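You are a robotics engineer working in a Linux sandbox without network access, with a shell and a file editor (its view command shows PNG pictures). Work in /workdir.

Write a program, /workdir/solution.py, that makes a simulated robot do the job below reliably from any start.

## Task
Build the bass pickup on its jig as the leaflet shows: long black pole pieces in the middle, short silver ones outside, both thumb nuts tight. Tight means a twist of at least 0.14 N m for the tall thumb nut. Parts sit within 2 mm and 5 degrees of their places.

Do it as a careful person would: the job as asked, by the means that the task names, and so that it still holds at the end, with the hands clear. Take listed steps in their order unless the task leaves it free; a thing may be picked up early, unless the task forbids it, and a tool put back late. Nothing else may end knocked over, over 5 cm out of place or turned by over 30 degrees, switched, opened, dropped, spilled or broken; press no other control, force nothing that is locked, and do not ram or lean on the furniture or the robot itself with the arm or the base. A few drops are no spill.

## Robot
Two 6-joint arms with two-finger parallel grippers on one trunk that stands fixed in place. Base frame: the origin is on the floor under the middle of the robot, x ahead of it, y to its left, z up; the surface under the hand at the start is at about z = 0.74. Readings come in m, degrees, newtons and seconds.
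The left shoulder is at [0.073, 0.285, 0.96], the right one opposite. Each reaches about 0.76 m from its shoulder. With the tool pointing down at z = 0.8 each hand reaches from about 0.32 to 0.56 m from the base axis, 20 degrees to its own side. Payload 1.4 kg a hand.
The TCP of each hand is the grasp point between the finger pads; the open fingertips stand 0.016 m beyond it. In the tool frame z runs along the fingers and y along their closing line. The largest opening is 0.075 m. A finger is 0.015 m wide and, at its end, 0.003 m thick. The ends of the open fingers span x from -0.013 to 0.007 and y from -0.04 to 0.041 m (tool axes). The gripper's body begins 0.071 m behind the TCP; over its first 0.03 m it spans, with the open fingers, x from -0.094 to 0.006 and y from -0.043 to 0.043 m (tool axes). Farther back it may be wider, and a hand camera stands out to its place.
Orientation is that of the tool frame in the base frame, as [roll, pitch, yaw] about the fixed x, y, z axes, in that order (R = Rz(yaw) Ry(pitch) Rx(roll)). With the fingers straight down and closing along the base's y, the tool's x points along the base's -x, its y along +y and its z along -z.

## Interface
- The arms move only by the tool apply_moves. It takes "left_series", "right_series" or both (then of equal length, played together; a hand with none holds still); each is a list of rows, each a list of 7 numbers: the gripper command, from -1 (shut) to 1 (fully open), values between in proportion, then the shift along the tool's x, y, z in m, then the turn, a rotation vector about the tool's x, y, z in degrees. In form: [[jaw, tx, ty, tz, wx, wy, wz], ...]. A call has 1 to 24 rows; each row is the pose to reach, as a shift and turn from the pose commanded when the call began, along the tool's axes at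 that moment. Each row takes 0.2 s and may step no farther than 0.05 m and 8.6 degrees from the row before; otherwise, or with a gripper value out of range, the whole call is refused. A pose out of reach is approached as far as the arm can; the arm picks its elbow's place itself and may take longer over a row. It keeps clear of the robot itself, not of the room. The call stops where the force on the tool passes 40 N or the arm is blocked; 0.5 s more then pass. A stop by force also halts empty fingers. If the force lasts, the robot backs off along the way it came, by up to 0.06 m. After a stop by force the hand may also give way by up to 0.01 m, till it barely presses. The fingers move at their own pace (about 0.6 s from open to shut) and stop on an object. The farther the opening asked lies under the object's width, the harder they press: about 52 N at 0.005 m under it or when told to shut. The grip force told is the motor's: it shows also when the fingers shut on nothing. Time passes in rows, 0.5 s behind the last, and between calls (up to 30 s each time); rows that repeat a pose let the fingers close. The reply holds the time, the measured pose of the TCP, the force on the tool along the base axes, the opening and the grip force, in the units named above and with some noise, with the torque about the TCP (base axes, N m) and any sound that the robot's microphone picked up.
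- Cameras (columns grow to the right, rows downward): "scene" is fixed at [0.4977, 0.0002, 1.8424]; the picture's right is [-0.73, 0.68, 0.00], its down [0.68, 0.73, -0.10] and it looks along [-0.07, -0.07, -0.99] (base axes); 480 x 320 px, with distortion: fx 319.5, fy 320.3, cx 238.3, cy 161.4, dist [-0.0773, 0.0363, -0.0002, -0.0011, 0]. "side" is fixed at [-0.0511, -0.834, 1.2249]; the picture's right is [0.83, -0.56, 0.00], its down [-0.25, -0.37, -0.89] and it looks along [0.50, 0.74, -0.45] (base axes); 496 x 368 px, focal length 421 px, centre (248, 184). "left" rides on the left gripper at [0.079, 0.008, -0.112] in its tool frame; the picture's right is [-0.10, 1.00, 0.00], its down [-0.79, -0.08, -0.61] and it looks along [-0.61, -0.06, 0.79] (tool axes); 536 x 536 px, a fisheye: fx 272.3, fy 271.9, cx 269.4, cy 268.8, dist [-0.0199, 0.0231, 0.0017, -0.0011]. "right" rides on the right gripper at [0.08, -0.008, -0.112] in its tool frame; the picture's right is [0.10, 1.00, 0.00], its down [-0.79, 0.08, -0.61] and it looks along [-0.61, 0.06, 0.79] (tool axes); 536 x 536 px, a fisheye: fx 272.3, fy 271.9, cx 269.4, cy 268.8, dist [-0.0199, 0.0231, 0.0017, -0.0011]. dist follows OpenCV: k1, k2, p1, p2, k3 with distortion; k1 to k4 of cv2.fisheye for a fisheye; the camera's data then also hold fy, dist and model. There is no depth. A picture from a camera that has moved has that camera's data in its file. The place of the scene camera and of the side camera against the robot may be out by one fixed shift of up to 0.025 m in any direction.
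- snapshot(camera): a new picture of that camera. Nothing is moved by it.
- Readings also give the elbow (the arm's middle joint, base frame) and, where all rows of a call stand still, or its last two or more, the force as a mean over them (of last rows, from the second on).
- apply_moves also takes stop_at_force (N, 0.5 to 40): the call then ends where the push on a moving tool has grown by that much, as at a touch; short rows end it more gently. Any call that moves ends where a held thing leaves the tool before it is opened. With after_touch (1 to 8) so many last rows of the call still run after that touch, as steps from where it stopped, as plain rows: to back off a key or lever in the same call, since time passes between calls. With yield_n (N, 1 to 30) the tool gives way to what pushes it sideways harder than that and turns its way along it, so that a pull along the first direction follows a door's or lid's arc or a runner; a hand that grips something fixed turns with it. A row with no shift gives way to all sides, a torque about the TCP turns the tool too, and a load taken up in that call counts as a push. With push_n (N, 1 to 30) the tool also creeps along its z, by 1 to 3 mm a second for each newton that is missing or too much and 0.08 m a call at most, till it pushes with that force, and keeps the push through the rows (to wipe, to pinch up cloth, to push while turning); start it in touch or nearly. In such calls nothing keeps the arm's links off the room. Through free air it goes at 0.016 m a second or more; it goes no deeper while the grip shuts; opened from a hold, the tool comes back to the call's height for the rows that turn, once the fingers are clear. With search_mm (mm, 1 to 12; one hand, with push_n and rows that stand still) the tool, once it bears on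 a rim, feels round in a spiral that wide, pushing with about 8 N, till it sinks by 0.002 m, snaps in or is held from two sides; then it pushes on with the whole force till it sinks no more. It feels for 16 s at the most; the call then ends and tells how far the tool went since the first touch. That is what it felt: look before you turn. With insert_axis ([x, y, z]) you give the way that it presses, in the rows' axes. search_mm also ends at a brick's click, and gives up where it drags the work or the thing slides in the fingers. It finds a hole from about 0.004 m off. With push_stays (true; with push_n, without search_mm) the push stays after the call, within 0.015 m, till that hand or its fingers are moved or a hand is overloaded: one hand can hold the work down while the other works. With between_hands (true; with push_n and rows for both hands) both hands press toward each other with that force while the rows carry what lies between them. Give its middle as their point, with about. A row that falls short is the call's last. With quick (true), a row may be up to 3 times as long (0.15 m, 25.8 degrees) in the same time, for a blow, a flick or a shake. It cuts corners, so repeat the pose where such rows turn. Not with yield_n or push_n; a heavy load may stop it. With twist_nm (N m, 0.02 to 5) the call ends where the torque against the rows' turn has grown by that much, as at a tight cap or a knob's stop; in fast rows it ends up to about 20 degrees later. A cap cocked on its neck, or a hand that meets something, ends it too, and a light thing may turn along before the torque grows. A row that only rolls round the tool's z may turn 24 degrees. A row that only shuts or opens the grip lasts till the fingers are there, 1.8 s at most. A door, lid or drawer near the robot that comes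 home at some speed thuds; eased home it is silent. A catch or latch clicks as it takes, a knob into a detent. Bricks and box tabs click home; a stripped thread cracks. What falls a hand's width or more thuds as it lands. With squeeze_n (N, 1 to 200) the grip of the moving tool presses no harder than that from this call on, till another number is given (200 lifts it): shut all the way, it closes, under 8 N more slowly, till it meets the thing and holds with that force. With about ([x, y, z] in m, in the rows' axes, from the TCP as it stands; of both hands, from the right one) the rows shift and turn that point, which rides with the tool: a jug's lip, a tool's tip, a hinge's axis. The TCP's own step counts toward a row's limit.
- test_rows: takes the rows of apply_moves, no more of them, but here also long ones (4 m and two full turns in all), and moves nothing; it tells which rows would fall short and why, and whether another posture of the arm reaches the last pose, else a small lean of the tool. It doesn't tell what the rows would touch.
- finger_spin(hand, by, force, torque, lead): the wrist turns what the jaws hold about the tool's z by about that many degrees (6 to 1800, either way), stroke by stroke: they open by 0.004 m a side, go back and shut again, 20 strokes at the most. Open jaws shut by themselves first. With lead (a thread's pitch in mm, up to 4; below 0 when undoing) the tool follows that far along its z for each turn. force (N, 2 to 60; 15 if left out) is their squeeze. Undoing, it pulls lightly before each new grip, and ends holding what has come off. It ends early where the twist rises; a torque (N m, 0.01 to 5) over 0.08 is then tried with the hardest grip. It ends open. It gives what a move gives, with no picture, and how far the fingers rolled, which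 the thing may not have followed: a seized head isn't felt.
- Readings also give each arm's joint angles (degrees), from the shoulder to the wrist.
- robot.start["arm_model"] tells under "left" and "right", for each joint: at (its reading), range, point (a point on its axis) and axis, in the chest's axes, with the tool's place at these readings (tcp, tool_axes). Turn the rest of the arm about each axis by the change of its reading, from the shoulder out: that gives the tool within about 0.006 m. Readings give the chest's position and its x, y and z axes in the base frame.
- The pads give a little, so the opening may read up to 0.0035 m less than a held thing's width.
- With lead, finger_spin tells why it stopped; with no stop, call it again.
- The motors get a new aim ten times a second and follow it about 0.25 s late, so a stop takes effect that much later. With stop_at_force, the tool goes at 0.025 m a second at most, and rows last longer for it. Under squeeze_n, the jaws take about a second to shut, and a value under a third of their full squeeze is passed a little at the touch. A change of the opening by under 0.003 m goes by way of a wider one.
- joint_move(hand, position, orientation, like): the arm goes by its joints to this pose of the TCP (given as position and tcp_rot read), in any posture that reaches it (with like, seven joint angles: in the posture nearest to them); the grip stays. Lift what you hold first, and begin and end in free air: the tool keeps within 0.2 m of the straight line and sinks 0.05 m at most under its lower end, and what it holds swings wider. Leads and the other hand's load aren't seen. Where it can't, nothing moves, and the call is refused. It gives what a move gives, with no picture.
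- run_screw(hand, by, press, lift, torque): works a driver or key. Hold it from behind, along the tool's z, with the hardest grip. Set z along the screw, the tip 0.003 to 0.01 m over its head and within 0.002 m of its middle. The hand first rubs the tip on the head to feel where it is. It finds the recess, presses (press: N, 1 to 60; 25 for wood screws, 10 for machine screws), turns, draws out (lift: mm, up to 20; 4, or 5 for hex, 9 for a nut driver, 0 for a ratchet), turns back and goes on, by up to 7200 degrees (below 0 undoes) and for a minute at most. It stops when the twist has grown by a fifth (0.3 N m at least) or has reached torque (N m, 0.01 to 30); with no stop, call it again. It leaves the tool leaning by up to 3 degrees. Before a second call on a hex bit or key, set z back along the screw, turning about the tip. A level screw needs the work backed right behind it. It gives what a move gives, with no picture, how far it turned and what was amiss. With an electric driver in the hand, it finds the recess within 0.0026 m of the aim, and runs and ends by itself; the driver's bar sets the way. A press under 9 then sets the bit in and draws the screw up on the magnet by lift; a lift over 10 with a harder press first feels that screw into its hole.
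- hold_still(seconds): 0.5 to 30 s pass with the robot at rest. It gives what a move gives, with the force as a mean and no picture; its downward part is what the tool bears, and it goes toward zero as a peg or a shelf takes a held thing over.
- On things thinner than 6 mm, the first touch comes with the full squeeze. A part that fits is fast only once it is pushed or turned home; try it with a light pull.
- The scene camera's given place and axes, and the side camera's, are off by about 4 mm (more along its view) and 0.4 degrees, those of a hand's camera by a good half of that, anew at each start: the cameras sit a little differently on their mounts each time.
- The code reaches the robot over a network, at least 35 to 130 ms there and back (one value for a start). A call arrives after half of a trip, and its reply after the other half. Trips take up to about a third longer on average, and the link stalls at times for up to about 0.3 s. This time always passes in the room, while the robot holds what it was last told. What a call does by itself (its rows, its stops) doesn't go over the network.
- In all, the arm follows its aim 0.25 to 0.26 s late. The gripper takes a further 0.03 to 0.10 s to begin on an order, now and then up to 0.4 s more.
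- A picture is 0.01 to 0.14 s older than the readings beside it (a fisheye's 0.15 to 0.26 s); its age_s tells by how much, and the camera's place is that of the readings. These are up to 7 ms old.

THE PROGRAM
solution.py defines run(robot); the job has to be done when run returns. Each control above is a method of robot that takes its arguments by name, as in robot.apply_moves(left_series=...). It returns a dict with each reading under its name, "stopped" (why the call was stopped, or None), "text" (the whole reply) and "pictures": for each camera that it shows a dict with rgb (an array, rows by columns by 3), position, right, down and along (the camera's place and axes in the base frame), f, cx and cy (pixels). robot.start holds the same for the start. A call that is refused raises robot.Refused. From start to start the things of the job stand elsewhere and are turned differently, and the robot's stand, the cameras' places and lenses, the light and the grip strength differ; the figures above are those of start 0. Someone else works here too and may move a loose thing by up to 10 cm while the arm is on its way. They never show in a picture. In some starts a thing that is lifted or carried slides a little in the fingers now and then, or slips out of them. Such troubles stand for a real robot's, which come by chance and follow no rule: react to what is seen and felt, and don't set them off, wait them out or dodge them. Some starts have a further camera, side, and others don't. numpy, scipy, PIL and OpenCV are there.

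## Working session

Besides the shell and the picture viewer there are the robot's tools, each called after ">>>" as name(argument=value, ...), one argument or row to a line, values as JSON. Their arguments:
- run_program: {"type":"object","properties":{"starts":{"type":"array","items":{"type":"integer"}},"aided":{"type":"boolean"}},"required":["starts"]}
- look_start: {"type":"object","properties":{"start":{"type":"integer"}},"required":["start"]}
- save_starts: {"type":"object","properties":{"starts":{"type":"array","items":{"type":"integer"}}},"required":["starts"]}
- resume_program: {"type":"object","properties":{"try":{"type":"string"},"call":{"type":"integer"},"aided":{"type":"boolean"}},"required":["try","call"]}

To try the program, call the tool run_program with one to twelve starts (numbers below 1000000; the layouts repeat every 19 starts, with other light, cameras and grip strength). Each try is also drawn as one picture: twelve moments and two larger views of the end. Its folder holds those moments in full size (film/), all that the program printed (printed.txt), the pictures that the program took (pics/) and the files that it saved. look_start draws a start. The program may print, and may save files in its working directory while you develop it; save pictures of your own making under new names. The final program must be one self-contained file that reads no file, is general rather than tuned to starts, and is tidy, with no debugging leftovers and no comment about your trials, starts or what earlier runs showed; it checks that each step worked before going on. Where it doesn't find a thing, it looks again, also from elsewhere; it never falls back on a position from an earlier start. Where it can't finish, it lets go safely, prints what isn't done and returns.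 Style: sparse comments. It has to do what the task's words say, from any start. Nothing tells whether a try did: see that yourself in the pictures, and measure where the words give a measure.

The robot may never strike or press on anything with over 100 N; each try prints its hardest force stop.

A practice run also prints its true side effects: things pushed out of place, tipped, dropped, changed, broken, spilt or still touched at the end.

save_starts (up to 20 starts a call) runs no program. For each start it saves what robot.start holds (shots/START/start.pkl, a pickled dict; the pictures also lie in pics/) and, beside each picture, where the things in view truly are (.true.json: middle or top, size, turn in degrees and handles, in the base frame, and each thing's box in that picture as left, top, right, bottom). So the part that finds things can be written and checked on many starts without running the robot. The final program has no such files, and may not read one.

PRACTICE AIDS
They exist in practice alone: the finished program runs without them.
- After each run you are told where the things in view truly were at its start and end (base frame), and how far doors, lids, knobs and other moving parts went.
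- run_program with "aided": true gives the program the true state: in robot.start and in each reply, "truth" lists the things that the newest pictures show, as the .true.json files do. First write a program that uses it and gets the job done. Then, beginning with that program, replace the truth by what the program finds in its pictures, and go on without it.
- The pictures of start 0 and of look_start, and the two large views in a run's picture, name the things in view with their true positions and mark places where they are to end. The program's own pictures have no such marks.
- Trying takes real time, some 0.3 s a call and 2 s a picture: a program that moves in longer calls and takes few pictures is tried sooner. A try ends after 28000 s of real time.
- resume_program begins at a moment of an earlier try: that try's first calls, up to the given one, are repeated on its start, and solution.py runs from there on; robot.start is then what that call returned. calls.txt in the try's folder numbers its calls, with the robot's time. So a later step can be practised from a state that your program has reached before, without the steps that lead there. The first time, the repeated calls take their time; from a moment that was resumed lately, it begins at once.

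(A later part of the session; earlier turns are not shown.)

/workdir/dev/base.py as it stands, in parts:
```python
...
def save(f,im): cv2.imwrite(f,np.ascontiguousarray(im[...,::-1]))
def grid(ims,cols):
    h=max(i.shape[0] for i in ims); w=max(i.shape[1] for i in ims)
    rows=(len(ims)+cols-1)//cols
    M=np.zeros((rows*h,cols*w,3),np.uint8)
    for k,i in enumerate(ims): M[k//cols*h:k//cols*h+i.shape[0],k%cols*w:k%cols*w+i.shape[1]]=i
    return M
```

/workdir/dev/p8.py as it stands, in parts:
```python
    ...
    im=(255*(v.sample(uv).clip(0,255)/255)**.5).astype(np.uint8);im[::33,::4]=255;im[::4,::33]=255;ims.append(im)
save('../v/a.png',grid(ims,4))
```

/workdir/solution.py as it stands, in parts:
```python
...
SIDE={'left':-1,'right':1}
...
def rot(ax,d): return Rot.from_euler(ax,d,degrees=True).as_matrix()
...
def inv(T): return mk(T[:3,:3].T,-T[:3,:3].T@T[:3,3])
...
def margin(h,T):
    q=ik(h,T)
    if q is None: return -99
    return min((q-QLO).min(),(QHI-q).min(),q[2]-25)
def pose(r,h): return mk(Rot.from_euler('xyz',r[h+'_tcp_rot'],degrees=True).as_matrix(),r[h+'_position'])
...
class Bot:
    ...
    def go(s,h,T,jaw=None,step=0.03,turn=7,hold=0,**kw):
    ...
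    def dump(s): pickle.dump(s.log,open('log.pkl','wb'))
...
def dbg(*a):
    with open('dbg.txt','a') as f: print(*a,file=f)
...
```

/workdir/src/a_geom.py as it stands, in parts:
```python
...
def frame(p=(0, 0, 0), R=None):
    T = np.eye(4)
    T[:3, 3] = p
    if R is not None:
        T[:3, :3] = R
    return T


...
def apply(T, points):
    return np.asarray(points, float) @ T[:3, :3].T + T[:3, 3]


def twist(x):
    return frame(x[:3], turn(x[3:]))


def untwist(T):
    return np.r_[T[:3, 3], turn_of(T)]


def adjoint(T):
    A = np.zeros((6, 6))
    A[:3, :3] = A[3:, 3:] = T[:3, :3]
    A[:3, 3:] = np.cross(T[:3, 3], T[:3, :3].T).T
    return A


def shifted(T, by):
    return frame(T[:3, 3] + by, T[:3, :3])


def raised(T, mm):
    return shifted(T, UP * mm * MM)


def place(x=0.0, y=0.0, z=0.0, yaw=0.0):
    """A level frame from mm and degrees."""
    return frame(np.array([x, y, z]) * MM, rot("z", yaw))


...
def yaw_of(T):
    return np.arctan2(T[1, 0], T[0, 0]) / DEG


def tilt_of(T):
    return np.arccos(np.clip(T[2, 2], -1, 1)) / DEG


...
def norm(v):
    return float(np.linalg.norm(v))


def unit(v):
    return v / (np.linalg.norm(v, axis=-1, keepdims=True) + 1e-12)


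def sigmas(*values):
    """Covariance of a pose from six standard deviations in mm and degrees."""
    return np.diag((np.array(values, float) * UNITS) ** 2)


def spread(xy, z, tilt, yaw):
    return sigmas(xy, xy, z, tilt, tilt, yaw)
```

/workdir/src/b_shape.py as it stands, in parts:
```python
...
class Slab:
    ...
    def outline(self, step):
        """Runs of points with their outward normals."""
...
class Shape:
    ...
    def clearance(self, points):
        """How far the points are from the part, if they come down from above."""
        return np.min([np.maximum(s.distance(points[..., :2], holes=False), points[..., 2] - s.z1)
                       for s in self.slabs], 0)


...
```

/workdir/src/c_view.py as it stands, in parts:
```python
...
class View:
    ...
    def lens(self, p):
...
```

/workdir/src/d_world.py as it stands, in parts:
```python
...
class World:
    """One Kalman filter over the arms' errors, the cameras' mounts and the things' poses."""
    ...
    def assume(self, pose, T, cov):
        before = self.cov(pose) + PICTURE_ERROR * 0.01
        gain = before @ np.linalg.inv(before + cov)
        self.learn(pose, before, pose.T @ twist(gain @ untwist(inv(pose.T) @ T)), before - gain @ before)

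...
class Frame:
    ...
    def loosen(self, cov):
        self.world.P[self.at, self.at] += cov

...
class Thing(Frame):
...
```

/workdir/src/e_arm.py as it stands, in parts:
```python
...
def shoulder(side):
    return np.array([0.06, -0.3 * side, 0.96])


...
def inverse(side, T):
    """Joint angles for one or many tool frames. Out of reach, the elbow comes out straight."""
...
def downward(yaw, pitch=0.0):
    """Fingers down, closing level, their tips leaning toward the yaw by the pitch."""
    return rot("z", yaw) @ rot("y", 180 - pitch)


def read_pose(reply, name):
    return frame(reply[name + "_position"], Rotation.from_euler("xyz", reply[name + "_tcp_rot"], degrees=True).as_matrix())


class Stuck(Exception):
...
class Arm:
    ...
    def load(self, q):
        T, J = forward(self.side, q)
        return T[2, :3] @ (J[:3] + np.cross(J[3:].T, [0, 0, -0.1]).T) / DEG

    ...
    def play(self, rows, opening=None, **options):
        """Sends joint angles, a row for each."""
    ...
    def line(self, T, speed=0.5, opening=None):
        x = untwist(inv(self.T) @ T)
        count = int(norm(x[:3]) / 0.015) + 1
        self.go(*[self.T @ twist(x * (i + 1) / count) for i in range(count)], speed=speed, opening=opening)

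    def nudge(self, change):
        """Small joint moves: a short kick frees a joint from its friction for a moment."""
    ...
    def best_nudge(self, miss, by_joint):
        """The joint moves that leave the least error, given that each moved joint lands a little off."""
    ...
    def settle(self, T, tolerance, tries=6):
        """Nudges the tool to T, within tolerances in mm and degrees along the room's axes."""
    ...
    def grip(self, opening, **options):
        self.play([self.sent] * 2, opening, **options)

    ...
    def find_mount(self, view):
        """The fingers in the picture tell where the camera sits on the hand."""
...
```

```bash
cd /workdir/src; cat > f_plan.py <<'E'


# ---------------------------------------------------------------- grips

PAD = np.array([2.5, 0, 12]) * MM
FINGERTIP = np.array([(6.5, 0, 15.5), (-1, 0, 15.5)]) * MM
TRAVEL = 0.87
ROUND = tuple(range(0, 360, 15))

# The fingers' ways of closing on a part, its width there, and how high over its underside the fingertips stay.
Style = collections.namedtuple("Style", "yaws width tip")
STYLES = {
    "plate": [Style((0, 180), 59, 0.0)],
    "spacer": [Style((90, 270), 48, 0.8), Style((0, 180), 8, 0.8)],
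    "bar": [Style((0, 180), 21, 1.0)],
    "coil": [Style((0, 180), 20.7, 1.5)],
    "long pole": [Style(ROUND, 9.5, 18.5)],
    "short pole": [Style(ROUND, 9.5, 16.0)],
    "shell": [Style((0, 180), 59.1, 7.0)],
    "nut": [Style(ROUND, 20, 21.0)],
}
Grip = collections.namedtuple("Grip", "cost arm style pitch yaw opening")


def grip_frame(style, yaw, pitch):
    """The tool in the part's frame."""
    R = downward(yaw, pitch)
    rise = ((PAD - FINGERTIP) @ R[2]).max()
    return frame(UP * (style.tip * MM + rise) - R @ PAD, R)


def hand_points(opening):
    """Points on the hand in the tool frame, and the room that each needs."""
    points = []
    for z, back, thick in ((15.5, -1, 2.6), (10, -3.5, 3.6), (4, -7, 4.6), (-4, -13, 6), (-12, -21, 7.4),
                           (-26, -36, 13.5), (-42, -55, 20), (-56, -70, 27)):
        for share, side in itertools.product(np.linspace(0, 1, 3 if z > -10 else 6), (1, -1)):
            for y in (0, thick + (2.6 - thick) * share * 0.7):
                points.append((6.5 + (back - 6.5) * share, side * (opening / 2 + y), z, max(0, 4 - z) * 0.08))
    points += [(x, y, z, 6) for x in np.linspace(-94, 6, 6) for y in np.linspace(-47, 47, 6) for z in (-60, -100)]
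    points += [(x, y, -112, 6) for x in (25, 45) for y in (-12, 12)] + [(80, y, -112, 20) for y in (-8, 8)]
    points = np.array(points) * MM
    return points[:, :3], points[:, 3]


def room_for(points, need, things):
    """The least clearance of points in the room, in mm."""
    room = 0.02
    for thing in things:
        local = apply(inv(thing.T), points)
        near = np.linalg.norm(local - thing.shape.middle, axis=1) < thing.shape.radius + 0.04
        if near.any():
            room = min(room, (thing.shape.clearance(local[near]) - need[near]).min())
    return min(room, (points[:, 2] - TABLE - need)[need > 0].min()) / MM


def strain(margin):
    return (np.maximum(0, 18 - margin) / 12) ** 2


def best_grip(world, arm, thing, style, pitch, T, seated=False):
    """The best way for this hand to hold the thing at T with this pitch, or None."""
    tools = np.array([T @ grip_frame(style, yaw, pitch) for yaw in style.yaws])
    high = tools.copy()
    high[:, 2, 3] += 0.035
    margins = np.minimum(arm.margin(tools), arm.margin(high))
    others = [t for t in world.things if t is not thing and not t.lost and not t.hand]
    best = None
    for k in np.argsort(-margins):
        if margins[k] < 1 or best and strain(margins[k]) > best.cost:
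            break
        for gap in (2.5,) if seated else (7, 4.5, 3):
            opening = min(style.width + 2 * gap, 75)
            points, need = hand_points(opening)
            points = apply(tools[k], points)
            beside = need > 0 if style.tip < 2 else need >= 0
            room = min(room_for(points[beside], need[beside], others), room_for(points + UP * 2 * MM, need, others))
            cost = strain(margins[k]) + (max(0, 4 - room) / 3) ** 2 + (0 if seated else (7 - gap) / 5)
            if room > 0.5 and (not best or cost < best.cost):
                best = Grip(cost, arm, style, pitch, style.yaws[k], opening * MM)
            if room > 4:
                break
    return best


def direct_way(world, arms, thing, T, goal, seated=True):
    """The best pair of grips that takes the thing from T to the goal without letting go, or None."""
    best = None
    for pitch in (5, 10, 0, 15, -5, 20, -10, 25, -15, 30, 35, 40, 45):
        lean = ((pitch - 5) / 20) ** 2
        for arm, style in itertools.product(arms, STYLES[thing.kind]):
            if best and lean > best[0]:
                continue
            put = best_grip(world, arm, thing, style, pitch, goal, seated)
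            take = put and best_grip(world, arm, thing, style, pitch, T)
            if take and (not best or lean + take.cost + put.cost < best[0]):
                best = lean + take.cost + put.cost, take, put
    return best
E
cat > h_job.py <<'E'


# ---------------------------------------------------------------- the job

# Where a part sits on the plate (the plate on the jig), how far over that it first meets what guides it,
# and how well it has to be aimed there, in mm and degrees.
Seat = collections.namedtuple("Seat", "kind T entry aim twist")
SEATS = ([Seat("plate", place(z=JIG_TOP), STUD_TOP - JIG_TOP, 0.3, 0.2)]
         + [Seat("spacer", place(x, 0, PLATE_TOP, 90), PIN_TOP - PLATE_TOP, 0.3, 0.6) for x in (39.5, -39.5)]
         + [Seat("bar", place(z=PLATE_TOP), 5.9, 0.4, 0.6)]
         + [Seat("coil", place(0, y, 7.6), PIN_TOP - 7.6, 0.3, 0.3) for y in (-16, 16)]
         + [Seat("long pole", place(*p, PLATE_TOP), 18.6, 0.5, 90) for p in INNER]
         + [Seat("short pole", place(*p, PLATE_TOP), 18.6, 0.5, 90) for p in OUTER]
         + [Seat("shell", place(z=PLATE_TOP), 18.6, 0.35, 0.2)]
         + [Seat("nut", place(*p, 4.6), STUD_TOP - JIG_TOP - 4.6, 0.4, 90) for p in STUDS])

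SLID = spread(4, 0.2, 0.2, 5)
TIPPED = spread(5, 6, 8, 5)


class Job:
    def __init__(self, robot):
        self.robot, self.world = robot, World()
        self.arms = [Arm(robot, self.world, name) for name in SIDE]
        self.jig = None

    # ---- getting about

    def over(self, arm, T, height=TRAVEL):
        T = shifted(T, UP * max(0, height - T[2, 3]))
        inward = unit((shoulder(arm.side) - T[:3, 3]) * [1, 1, 0])
        for _ in range(30):
            if arm.margin(T) > 0:
                break
            T = shifted(T, inward * 0.005)
        return T

    def travel(self, arm, T, opening=None):
        """Up, across and down to T."""
        for other in self.arms:
            if other is not arm and norm(other.T[:3, 3] - self.rest(other)[:3, 3]) > 0.05:
                self.park(other)
        self.cross(arm, T, opening)

    def cross(self, arm, T, opening=None):
        if arm.T[2, 3] < TRAVEL - 0.05:
            arm.line(self.over(arm, arm.T, arm.T[2, 3] + 0.05), speed=0.6)
        arm.go(self.over(arm, arm.T), self.over(arm, T), T, opening=opening)

    def rest(self, arm):
        return frame((0.2, -0.5 * arm.side, 0.95), downward(-50 * arm.side))

    def park(self, arm):
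        self.cross(arm, self.rest(arm))

    def aimed(self, arm, point, yaw, pitch, distance):
        """The tool's frame that has the point in the free part of its camera's picture."""
        R = downward(yaw, pitch)
        spot = arm.mount.local[:3, 3] + distance * np.array([-np.sin(0.4), 0, np.cos(0.4)])
        return frame(point - R @ spot, R)

    # ---- seeing

    def look(self, arm, *things):
        view = arm.view()
        return view, [self.world.observe(view, thing) for thing in things]

    def look_at_jig(self, arm):
        """Views of the jig from several postures tell the arm's errors."""
        toward = np.degrees(np.arctan2(*(self.jig.centre - shoulder(arm.side))[1::-1]))
        for swing, pitch, distance in ((0, -10, 0.26), (-60, 0, 0.19), (-10, 25, 0.19), (60, 10, 0.19), (45, -15, 0.25)):
            for lean in range(pitch, 50, 5):
                T = self.aimed(arm, self.jig.centre, toward + swing * arm.side, lean, distance)
                if arm.margin(T) > 5 and T[2, 3] > 0.83:
                    self.travel(arm, T)
                    self.look(arm, self.jig)
                    break

    def landmarks(self, thing):
        near = [t for t in self.world.all("jig", "tray", "rack") if norm(t.centre - thing.centre) < 0.13]
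        return near

    # ---- taking

    def pick(self, thing, grip):
        arm = grip.arm
        G = grip_frame(grip.style, grip.yaw, grip.pitch)
        self.travel(arm, self.over(arm, thing.T @ G, thing.T[2, 3] + G[2, 3] + 0.06), opening=0.075)
        view, _ = self.look(arm, *self.landmarks(thing))
        self.world.observe(view, thing, SLID, TIPPED)
        arm.line(raised(thing.T @ G, 24), opening=min(grip.opening + 0.012, 0.075))
        view, _ = self.look(arm, *self.landmarks(thing))
        self.world.observe(view, thing, SLID, TIPPED)
        arm.line(raised(thing.T @ G, 3), speed=0.25, opening=grip.opening)
        self.look(arm, *self.landmarks(thing), thing)
        fine = 0.8 if grip.style.yaws is ROUND else 1.5
        arm.settle(thing.T @ G, (fine, fine, 0.8, 0.8, 0.8, 1.0))
        if grip.style.tip == 0:
            arm.line(raised(thing.T @ G, -5))
        self.look(arm, *self.landmarks(thing), thing)
        arm.grip(0.0)
        arm.play([arm.sent] * 2)
        self.attach(arm, thing, grip)
        arm.line(raised(arm.T, 30), speed=0.3)
        view = arm.view()
        self.world.observe(view, thing, self.slip(thing))

    def slip(self, thing, shift=2.5, swing=4.0):
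        """How a held thing can slide between the pads, in its own frame."""
        A = adjoint(inv(thing.local) @ frame(PAD))
        return A @ sigmas(shift, 0.1, shift, 0.2, swing, 0.2) @ A.T

    def attach(self, arm, thing, grip):
        thing.put(thing.pose, 0.0, arm)
        arm.held = thing
        G = grip_frame(grip.style, grip.yaw, grip.pitch)
        pinch = G @ frame(PAD)
        A = adjoint(pinch)
        whirl = 0.1 if grip.style.yaws is ROUND else 2
        thing.loosen(A @ sigmas(0.3, 2, 0.3, 2, 0.7, whirl) @ A.T)
        self.world.assume(arm.pose.inv() @ thing.pose @ pinch, frame(PAD), sigmas(99, 0.25, 99, 0.4, 99, 0.3))

    # ---- putting

    def base(self, seat):
        return self.jig if seat.kind == "plate" else self.world.all("plate")[0]

    def guides(self, seat):
        """The things whose edges tell where the seat is."""
        placed = [t for t in self.world.things if t.seat]
        kinds = {"bar": ("plate", "spacer"), "coil": ("plate", "spacer"), "nut": ("shell",)}.get(seat.kind, ("plate", "coil"))
        return [self.jig] + [t for t in placed if t.kind in kinds]

    def offset(self, arm, seat, goal):
        """The held part's pose against its seat in the seat's axes, and how each joint changes that."""
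        part = arm.held
        D = inv(self.base(seat).T @ goal) @ part.T
        return untwist(D) / UNITS, np.kron(np.eye(2), D[:3, :3]) @ adjoint(inv(part.local)) @ arm.J / UNITS[:, None]

    def aim(self, arm, seat, goal, shift):
        """Nudges the part over its seat, to where lowering the shoulder alone will bring it onto its guides."""
        tolerance = np.array([seat.aim, seat.aim, 1.6, 1.0, 0.8, seat.twist])
        for attempt in range(14):
            view, _ = self.look(arm, *self.guides(seat))
            self.world.observe(view, arm.held, self.slip(arm.held))
            x, J = self.offset(arm, seat, goal)
            x[:2] -= shift
            x[2] -= seat.entry
            onto = np.eye(6) - np.outer(J[:, 1], np.eye(6)[2]) / J[2, 1]
            onto[2] = np.eye(6)[2]
            miss = (np.eye(6)[2] * 2.6 - onto @ x) / tolerance
            trace("aim", x, miss)
            if np.abs(miss).max() < 1 + 0.04 * attempt:
                return x[2], J[2, 1]
            arm.nudge(arm.best_nudge(miss, onto @ J / tolerance[:, None]))
        return x[2], J[2, 1]

    def insert(self, arm, seat, goal):
        thing, base = arm.held, self.base(seat)

        def tool(height):
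            return raised(base.T @ goal, height) @ inv(thing.local)

        self.travel(arm, tool(seat.entry + 22))
        view, _ = self.look(arm, *self.guides(seat))
        self.world.observe(view, thing, self.slip(thing))
        arm.line(tool(seat.entry + 6), speed=0.25)
        checkpoint(self, arm, seat, goal)
        for attempt in range(6):
            height, rate = self.aim(arm, seat, goal, np.zeros(2))
            q = arm.q.copy()
            down = q + np.eye(6)[1] * (arm.friction[0, 1] + (height + 5) / -rate)
            arm.play([(q + down) / 2 + np.eye(6)[1] * 0.3, down, down, down])
            x, _ = self.offset(arm, seat, goal)
            trace("tap", x, x[2] - seat.entry)
            view, _ = self.look(arm, *self.guides(seat))
            self.world.observe(view, thing, self.slip(thing))
            x, _ = self.offset(arm, seat, goal)
            trace("tapped", x, x[2] - seat.entry)
            if x[2] < seat.entry - 2:
                break
            arm.play([q - np.eye(6)[1] * (arm.friction[1, 1] + 0.1)] * 3 + [q])
        else:
            raise Stuck("the part does not go onto its guides")
        drop = max(0, 20.2 + 1 - PLATE_TOP - STYLES[thing.kind][0].tip) if "pole" in thing.kind else -2
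        arm.line(tool(drop), speed=0.15)
        trace("down", self.offset(arm, seat, goal)[0])
        self.look(arm, *self.guides(seat), thing)

    def release(self, arm, opening):
        thing = arm.held
        arm.grip(opening)
        thing.put(thing.pose, spread(0.5, 0.5, 0.5, 0.5))
        arm.held = None
        arm.line(raised(arm.T, 30), speed=0.3)

    def mount(self, thing, seat):
        way = direct_way(self.world, self.arms, thing, thing.T, self.base(seat).T @ seat.T)
        if not way:
            raise Stuck("no way to take the " + thing.kind)
        _, take, put = way
        trace("way", thing.kind, take, put)
        self.pick(thing, take)
        goal = seat.T @ place(yaw=put.yaw - take.yaw)
        self.insert(take.arm, seat, goal)
        self.release(take.arm, put.opening)
        thing.put(self.base(seat).pose @ goal, spread(0.3, 0.1, 0.1, min(seat.twist * 1.5, 1)))
        view, _ = self.look(take.arm, *self.guides(seat))
        quality = self.world.observe(view, thing)
        thing.seat = seat
        trace("seated", thing.kind, quality, untwist(inv(self.base(seat).T @ goal) @ thing.T) / UNITS)
E
cd ../dev; cat > aid.py <<'E'


# ================================================================ development harness
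import os, pickle, time, io, traceback
np.set_printoptions(precision=2, suppress=True, linewidth=170)
CALLS = [0]; T0 = time.time(); LAST = {}; NPIC = [0]
def trace(*a):
    with open('dbg.txt', 'a') as f:
        print('%4d' % CALLS[0], *[round(float(x), 2) if isinstance(x, float) else x for x in a], file=f)
Arm.__repr__ = lambda s: s.name
Grip.__repr__ = lambda g: '<%s w%.0f p%d y%d o%.0f c%.2f>' % (g.arm.name, g.style.width, g.pitch, g.yaw, g.opening * 1e3, g.cost)
Thing.__repr__ = lambda t: '%s(%.0f,%.0f,%.1f,%.0f,%.1f)' % (t.kind, *(t.T[:2, 3] * 1e3), (t.T[2, 3] - TABLE) * 1e3, yaw_of(t.T), tilt_of(t.T))
class Spy:
    def __init__(s, robot): s.r = robot; s.start = robot.start; s.Refused = robot.Refused
    def __getattr__(s, name):
        if name.startswith('__'): raise AttributeError(name)
        f = getattr(s.r, name)
        def call(**k):
            r = f(**k); CALLS[0] += 1
            if name == 'snapshot':
                flush(); LAST['truth'] = r.get('truth'); LAST['cam'] = k['camera']; LAST['call'] = CALLS[0]
            else:
                LAST['reply'] = r
                ex = [l for l in r['text'].split('\n') if not l.startswith(('left_', 'right_', 'chest', 'time_s', 'left joints', 'right joints'))]
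                if ex or r['stopped']: trace('  !', name, r['stopped'], ex)
            return r
        return call
DRAW = []
def flush():
    if not DRAW: return
    os.makedirs('ov', exist_ok=True)
    view = DRAW[0][0]
    pickle.dump(([(kind, view.lens(apply(m.pose, m.outline.p)).astype(np.float32), getattr(m.outline, 'weight', np.zeros(len(m.outline.p))).astype(np.float16), m.quality) for _, kind, m in DRAW],
                 cv2.imencode('.jpg', view.rgb.astype(np.uint8), [1, 95])[1]), open('ov/%04d.pkl' % LAST.get('call', 0), 'wb'))
    trace('   see', LAST.get('cam'), ' '.join(LAST.pop('notes', [])))
    DRAW.clear()
_match, _observe = World.match, World.observe
def match(s, view, thing, slack=0.0):
    r = _match(s, view, thing, slack); LAST.setdefault('m', []).append(r); return r
def observe(s, view, thing, *a, **k):
    LAST['m'] = []; q = _observe(s, view, thing, *a, **k)
    if LAST['m']:
        i = int(np.argmin([abs(m[2].quality - q) for m in LAST['m']])); seen, _, m = LAST['m'][i]
        d = untwist(inv(seen.T) @ m.pose) / UNITS
        DRAW.append((view, thing.kind, m)); LAST.setdefault('notes', []).append('%s%s:%.2f(%.1f,%.1f)' % (thing.kind.replace(' ', ''), '*' * i, q, norm(d[:3]), norm(d[3:])))
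    return q
World.match, World.observe = match, observe
_trace = trace
def trace(*a):
    if DRAW and a[0] != '   see': flush()
    _trace(*a)
class Pick(pickle.Pickler):
    def persistent_id(s, o):
        if isinstance(o, Spy): return ('robot',)
        if isinstance(o, type) and globals().get(o.__name__) is o: return ('g', o.__name__)
        if isinstance(o, Shape): return ('shape', [k for k, v in SHAPES.items() if v is o][0])
        if o is ROUND: return ('g', 'ROUND')
        if isinstance(o, Seat): return ('seat', [i for i, x in enumerate(SEATS) if x is o][0])
        if isinstance(o, View): return ('none',)
def checkpoint(*state):
    os.makedirs('ck', exist_ok=True)
    for a in state[0].arms: a.reply = {k: v for k, v in a.reply.items() if k not in ('pictures', 'truth', 'arm_model')}
    with open('ck/%04d.pkl' % CALLS[0], 'wb') as f: Pick(f).dump(state)
    trace('checkpoint')
def restore(robot, run, call):
    class U(pickle.Unpickler):
        def persistent_load(s, p): return {'robot': lambda: robot, 'g': lambda: globals()[p[1]], 'shape': lambda: SHAPES[p[1]], 'seat': lambda: SEATS[p[1]], 'none': lambda: None}[p[0]]()
    CALLS[0] = call
    return U(open('/workdir/runs/%s/ck/%04d.pkl' % (run, call), 'rb')).load()
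KINDS = {'pickup base plate': 'plate', 'ferrite bar': 'bar', 'maple spacer': 'spacer', 'pickup coil': 'coil', 'short pole piece': 'short pole', 'long pole piece': 'long pole',
         'pickup shell': 'shell', 'tall thumb nut': 'nut', 'pickup parts board': 'tray', 'pole piece rack': 'rack'}
JIGS = {0: (0.505, -0.07), 4: (0.446, -0.035), 6: (0.452, 0.128), 10: (0.503, 0.025)}
def start_number(): return int(os.getcwd().split('start')[-1].split('_')[0])
def truth_things(job, truth):
    w = job.world
    job.jig = Thing(w, 'jig', frame((*JIGS[start_number() % 19], TABLE), rot('z', 90)), spread(8, 0.2, 0.05, 1.5))
    seen = {(t['name'], tuple(t['centre'])): t for t in truth}
    for t in seen.values():
        kind = KINDS[t['name']]
        T = frame((*(np.array(t['centre'][:2]) + RNG.normal(size=2) * 0.002), t['foot_top_z'][0]), rot('z', t['yaw'] + (90 if kind == 'spacer' else 0)))
        Thing(w, kind, T, spread(4, 0.3, 0.2, 2))
    trace(w.things)
def all_truth():
    import json, glob
    return [t for f in glob.glob('/workdir/shots/%d/pics/*.true.json' % (start_number() % 19)) for t in json.load(open(f))['things']]
def guarded(f):
    def run(robot):
        try: f(Spy(robot))
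        except Exception: trace(traceback.format_exc()); print(traceback.format_exc()[-600:])
        flush(); trace('cpu', time.process_time(), 'real', time.time() - T0)
    return run
E
cat > x1.py <<'E'
@guarded
def run(robot):
    job = Job(robot)
    for arm in job.arms: trace('mount', arm.find_mount(arm.view(robot.start['pictures'][arm.name])))
    for arm in job.arms[::-1]: job.park(arm)
    truth_things(job, all_truth() + robot.snapshot(camera='scene')['truth'])
    for arm in job.arms[::-1]:
        job.look_at_jig(arm); trace(arm, arm.error, job.jig)
    for seat in SEATS[:-2]:
        checkpoint(job, seat)
        things = [t for t in job.world.all(seat.kind) if not t.seat]
        ways = [(direct_way(job.world, job.arms, t, t.T, job.base(seat).T @ seat.T), t) for t in things]
        ways = [(w[0], t) for w, t in ways if w]
        if not ways: trace('NO WAY', seat.kind); continue
        job.mount(min(ways, key=lambda x: x[0])[1], seat)
E
cat > mk.sh <<'E'
#!/bin/bash
cd /workdir; cat src/*.py dev/aid.py dev/$1 > solution.py; python3 -m py_compile solution.py
E
chmod +x mk.sh; ./mk.sh x1.py
cat > fake.py <<'E'
# offline smoke test with a perfect robot that sees nothing
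import pickle,os,sys,numpy as np
s=int(sys.argv[1]);os.makedirs(f'/tmp/fake_start{s}',exist_ok=True);os.chdir(f'/tmp/fake_start{s}');os.system('rm -rf dbg.txt ck ov')
G={'__name__':'sol'};exec(open('/workdir/solution.py').read(),G);globals().update({k:v for k,v in G.items() if not k.startswith('__')})
class R:
    class Refused(Exception):pass
    def __init__(s,n):
        s.start=pickle.load(open(f'/workdir/shots/{n}/start.pkl','rb'));s.T={h:read_pose(s.start,h) for h in SIDE};s.w={h:.075 for h in SIDE};s.t=0
    def apply_moves(s,**k):
        for h in SIDE:
            rows=k.get(h+'_series')
            if not rows:continue
            assert len(rows)<=24;prev=np.eye(4)
            for r in rows:
                T=twist(np.r_[r[1:4],np.array(r[4:])*DEG]);d=untwist(inv(prev)@T);prev=T
                assert k.get('quick') or norm(d[:3])<=.05 and norm(d[3:])<=8.6*DEG,(d,rows)
            s.T[h]=s.T[h]@T;s.w[h]=.0375*(1+rows[-1][0]);s.t+=.2*len(rows)+.6
        r={'stopped':None,'text':'time_s: 1','time_s':s.t}
        for h in SIDE:
            r[h+'_position']=s.T[h][:3,3];r[h+'_tcp_rot']=Rotation.from_matrix(s.T[h][:3,:3]).as_euler('xyz',degrees=True);r[h+'_gripper_width']=s.w[h]
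            r[h+'_joint angles']=np.insert(inverse(SIDE[h],s.T[h]),2,0);r[h+'_force']=[0,0,0];r[h+'_moment']=[0,0,0]
        return r
    def snapshot(s,camera):
        p=dict(s.start['pictures'][camera])
        if camera in SIDE:p['rgb']=p['rgb']*0+100
        return {'pictures':{camera:p},'truth':[]}
r=R(s);G['run'](r);print(r.t)
E
python3 fake.py 4; cut -c1-220 /tmp/fake_start4/dbg.txt | grep -v "see" | head -60
```

```text
311.4000000000001
   0 mount True
   0 mount True
   3 [jig(446,-35,0.0,90,0.0), plate(559,-24,0.0,48,0.0), bar(322,-111,0.0,38,0.0), spacer(439,208,14.0,90,0.0), coil(618,243,0.0,83,0.0), spacer(434,143,14.0,90,0.0), coil(351,247,0.0,63,0.0), short pole(532,-172,5.0,-6
   7 right [ 0.    0.    0.    0.   -0.    0.   -0.   -0.   -0.    0.    0.   -0.   -0.16  0.04 -0.02  0.02 -0.08  0.1 ] jig(446,-35,0.0,90,0.0)
  12 left [ 0.   -0.   -0.   -0.   -0.   -0.   -0.    0.    0.   -0.    0.   -0.    0.16 -0.04 -0.02  0.02  0.08  0.1 ] jig(446,-35,0.0,90,0.0)
  12 checkpoint
  12 way plate <right w59 p25 y0 o73 c0.00> <right w59 p25 y0 o64 c0.44>
  30 checkpoint
  31 aim [-1.23 -1.    6.4  -0.05  0.05 -0.26] [ 8.5  -4.05 -2.37 -0.65 -0.58  1.3 ]
  33 aim [ 0.49 -0.96  2.66  0.1  -0.39  0.01] [ 0.24  0.08 -0.04 -0.4   0.27 -0.07]
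  34 tap [-2.94  4.67  2.11  1.79  0.63  0.02] -12.69
  35 tapped [-2.94  4.67  2.11  1.79  0.63  0.02] -12.69
  36 down [-0.79 -0.91 -1.53 -0.05 -0.09 -0.05]
  40 seated plate 0.0 [0. 0. 0. 0. 0. 0.]
  40 checkpoint
  40 way spacer <left w48 p5 y270 o62 c0.00> <left w48 p5 y90 o53 c0.16>
  58 checkpoint
  59 aim [ 1.1   1.19  6.53  0.03 -0.11  0.28] [ 2.65 -9.27 -2.46 -0.55 -0.63 -0.46]
  61 aim [ 0.85 -0.61  2.7  -0.4   0.15  0.04] [-0.17 -0.19 -0.06  0.18 -0.51 -0.07]
  62 tap [-4.06  3.6   4.07  0.88  1.64  0.06] -13.33
  63 tapped [-4.06  3.6   4.07  0.88  1.64  0.06] -13.33
  64 down [ 0.75  0.96 -2.18 -0.04  0.04  0.08]
  68 seated spacer 0.0 [0. 0. 0. 0. 0. 0.]
  68 checkpoint
  68 way spacer <left w48 p20 y270 o62 c0.00> <left w48 p20 y90 o53 c0.23>
  85 checkpoint
  86 aim [ 1.34  1.18  6.53  0.03 -0.09  0.29] [ 0.98 -8.94 -2.45 -0.51 -0.56 -0.48]
  88 aim [ 0.77 -0.58  2.71 -0.38  0.2  -0.02] [-0.24 -0.21 -0.07  0.17 -0.53  0.03]
  89 tap [-3.82  3.75  2.77  0.93  1.59  0.  ] -14.63
  90 tapped [-3.82  3.75  2.77  0.93  1.59  0.  ] -14.63
  91 down [ 0.96  0.97 -2.16 -0.03  0.02  0.09]
  95 seated spacer 0.0 [0. 0. 0. 0. 0. 0.]
  95 checkpoint
  95 way bar <right w21 p5 y0 o35 c0.00> <right w21 p5 y0 o26 c0.11>
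 113 checkpoint
 114 aim [-1.21 -1.01  6.48 -0.09  0.04 -0.25] [ 7.15 -2.89 -2.42 -0.57 -0.68  0.42]
 116 aim [ 0.61 -0.95  2.66  0.12 -0.41 -0.01] [ 0.19  0.1  -0.04 -0.39  0.25  0.01]
 117 tap [-3.62  4.51 -6.91  1.69  0.8  -0.01] -12.81
 118 tapped [-3.62  4.51 -6.91  1.69  0.8  -0.01] -12.81
 119 down [-0.96 -0.65 -2.22  0.05 -0.04 -0.05]
 123 seated bar 0.0 [0. 0. 0. 0. 0. 0.]
 123 checkpoint
 123 way coil <left w21 p15 y0 o35 c0.00> <left w21 p15 y180 o26 c0.30>
 142 checkpoint
 143 aim [-1.24  1.22  6.54  0.09  0.03  0.28] [ 9.01  1.84 -2.46  0.48 -0.63 -0.94]
 145 aim [ 0.55  0.8   2.72 -0.18 -0.39  0.01] [ 0.22 -0.17 -0.07  0.42  0.24 -0.04]
 146 tap [-3.65 -4.17 -3.26 -1.68  0.88  0.03] -14.66
 147 tapped [-3.65 -4.17 -3.26 -1.68  0.88  0.03] -14.66
 148 down [-1.    0.85 -2.16 -0.02 -0.04  0.09]
 152 seated coil 0.0 [0. 0. 0. 0. 0. 0.]
 152 checkpoint
 152 NO WAY coil
 152 checkpoint
 152 NO WAY long pole
 152 checkpoint
 152 way long pole <right w10 p5 y345 o24 c0.00> <right w10 p5 y15 o14 c0.00>
 171 checkpoint
 172 aim [-1.54 -0.25  6.46 -0.06  0.08 -0.25] [ 3.83 -4.73 -2.41 -0.79 -0.25  0.  ]
 174 aim [ 0.11 -1.1   2.65  0.21 -0.5   2.91] [ 0.09  0.01 -0.03 -0.56  0.56 -0.03]
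 175 tap [-0.89  5.46  6.03  2.23 -0.25  2.91] -12.57
```

```bash
cd /workdir/dev; sed -i 's/0.5, 90) for/0.5, 3) for/; s/0.4, 90) for/0.4, 3) for/' ../src/h_job.py; ./mk.sh x1.py; cat > ov.py <<'E'
# python3 ov.py RUN call call ... [-z zoom] [-b x0,y0,x1,y1] [-n]
import sys,pickle,glob,cv2,numpy as np
from base import grid,save
a=sys.argv[1:];run=glob.glob('/workdir/runs/'+a.pop(0)+'*')[0];k=2.5;box=None;marks=True;cols=3
while '-z' in a:i=a.index('-z');k=float(a[i+1]);del a[i:i+2]
while '-c' in a:i=a.index('-c');cols=int(a[i+1]);del a[i:i+2]
while '-b' in a:i=a.index('-b');box=list(map(int,a[i+1].split(',')));del a[i:i+2]
if '-n' in a:a.remove('-n');marks=False
ims=[]
for c in a:
    L,j=pickle.load(open(f'{run}/ov/{int(c):04d}.pkl','rb'));im=cv2.imdecode(j,1)
    x0,y0,x1,y1=box or (165,135,375,315)
    im=cv2.resize((255*(im[y0:y1,x0:x1]/255)**.75).astype(np.uint8),None,fx=k,fy=k,interpolation=cv2.INTER_CUBIC)
    for kind,p,w,q in L if marks else []:
        for (u,v),ww in zip(p,w): cv2.circle(im,(int(((u-x0+.5)*k-.5)*16),int(((v-y0+.5)*k-.5)*16)),9,(0,255,0) if ww>.3 else (255,0,0),-1,cv2.LINE_AA,4)
    cv2.putText(im,c+' '+' '.join('%s%.2f'%(l[0][:2],l[3]) for l in L),(4,14),0,.45,(255,255,0),1,cv2.LINE_AA);ims.append(im)
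save('../v/a.png',grid(ims,min(cols,len(ims))))
E
```

```text
(no output)
```

>>> run_program(
  starts=[4,6],
  aided=true,
)

```text
start 4: the program ran to its end; ended at 556 s after 447 calls; force stops 0; side effects: none; picture: runs/011_start4/film.png
truly, at the start (base frame, m): pickup base plate middle [0.559, -0.023, 0.749], turned 48.0 degrees; ferrite bar middle [0.325, -0.111, 0.743], turned 38.0 degrees; maple spacer middle [0.437, 0.207, 0.757], turned 0.0 degrees; pickup coil middle [0.618, 0.246, 0.746], turned 83.0 degrees; maple spacer middle [0.437, 0.142, 0.757], turned 0.0 degrees; pickup coil middle [0.353, 0.247, 0.746], turned 63.0 degrees; short pole piece middle [0.529, -0.17, 0.757], turned -66.0 degrees; long pole piece middle [0.541, -0.197, 0.759], turned -66.0 degrees; long pole piece middle [0.565, -0.252, 0.759], turned -66.0 degrees; long pole piece middle [0.56, -0.156, 0.759], turned -66.0 degrees; long pole piece middle [0.584, -0.211, 0.759], turned -66.0 degrees; pickup shell middle [0.317, 0.009, 0.751], turned -100.0 degrees; tall thumb nut middle [0.405, -0.4, 0.754], turned -66.0 degrees; tall thumb nut middle [0.45, -0.349, 0.754], turned -12.0 degrees; pickup parts board middle [0.5, 0.175, 0.747], turned -90.0 degrees; pole piece rack middle [0.563, -0.204, 0.746], turned -66.0 degrees
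truly, at the end (base frame, m): pickup base plate middle [0.449, -0.03, 0.769], turned 90.0 degrees; ferrite bar middle [0.449, -0.031, 0.765], turned 90.0 degrees; maple spacer middle [0.448, 0.017, 0.765], turned -90.0 degrees; pickup coil middle [0.618, 0.246, 0.746], turned 83.0 degrees; maple spacer middle [0.449, -0.07, 0.765], turned -90.0 degrees; pickup coil middle [0.465, -0.03, 0.774], turned -90.0 degrees; short pole piece middle [0.43, -0.049, 0.766], turned 180.0 degrees; long pole piece middle [0.322, -0.061, 0.745], turned -10.0 degrees; long pole piece middle [0.426, -0.015, 0.766], turned -151.0 degrees; short pole piece middle [0.564, -0.184, 0.757], turned -62.0 degrees; long pole piece middle [0.55, -0.157, 0.759], turned -62.0 degrees; long pole piece middle [0.578, -0.21, 0.759], turned -62.0 degrees; short pole piece middle [0.592, -0.237, 0.757], turned -62.0 degrees; pickup shell middle [0.451, -0.03, 0.778], turned -90.0 degrees; tall thumb nut middle [0.405, -0.4, 0.754], turned -66.0 degrees; tall thumb nut middle [0.45, -0.349, 0.754], turned -12.0 degrees

start 6: the program ran to its end; ended at 549 s after 472 calls; force stops 0; side effects: none; picture: runs/011_start6/film.png
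truly, at the start (base frame, m): pickup base plate middle [0.337, 0.252, 0.749], turned -39.0 degrees; ferrite bar middle [0.351, 0.084, 0.743], turned 75.0 degrees; maple spacer middle [0.451, 0.329, 0.757], turned 6.0 degrees; pickup coil middle [0.516, 0.427, 0.746], turned 151.0 degrees; maple spacer middle [0.457, 0.264, 0.757], turned 6.0 degrees; pickup coil middle [0.643, 0.476, 0.746], turned 22.0 degrees; short pole piece middle [0.309, -0.024, 0.757], turned -89.0 degrees; long pole piece middle [0.309, -0.054, 0.759], turned -89.0 degrees; long pole piece middle [0.311, -0.114, 0.759], turned -89.0 degrees; short pole piece middle [0.31, -0.084, 0.757], turned -89.0 degrees; short pole piece middle [0.343, -0.053, 0.757], turned -89.0 degrees; long pole piece middle [0.343, -0.023, 0.759], turned -89.0 degrees; long pole piece middle [0.344, -0.083, 0.759], turned -89.0 degrees; short pole piece middle [0.345, -0.113, 0.757], turned -89.0 degrees; pickup shell middle [0.537, -0.174, 0.751], turned -122.0 degrees; tall thumb nut middle [0.291, -0.205, 0.754], turned -128.0 degrees
truly, at the end (base frame, m): pickup base plate middle [0.449, 0.12, 0.769], turned -90.0 degrees; ferrite bar middle [0.449, 0.121, 0.765], turned 90.0 degrees; maple spacer middle [0.449, 0.081, 0.765], turned 90.0 degrees; pickup coil middle [0.434, 0.12, 0.774], turned 90.0 degrees; maple spacer middle [0.449, 0.16, 0.765], turned 89.0 degrees; pickup coil middle [0.465, 0.12, 0.774], turned -90.0 degrees; short pole piece middle [0.309, -0.024, 0.757], turned -89.0 degrees; long pole piece middle [0.309, -0.054, 0.759], turned -89.0 degrees; long pole piece middle [0.311, -0.114, 0.759], turned -89.0 degrees; short pole piece middle [0.31, -0.084, 0.757], turned -89.0 degrees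; short pole piece middle [0.343, -0.053, 0.757], turned -89.0 degrees; long pole piece middle [0.343, -0.023, 0.759], turned -89.0 degrees; long pole piece middle [0.344, -0.083, 0.759], turned -89.0 degrees; short pole piece middle [0.345, -0.113, 0.757], turned -89.0 degrees; pickup shell middle [0.449, 0.12, 0.773], turned -90.0 degrees; tall thumb nut middle [0.291, -0.205, 0.754], turned -128.0 degrees
```

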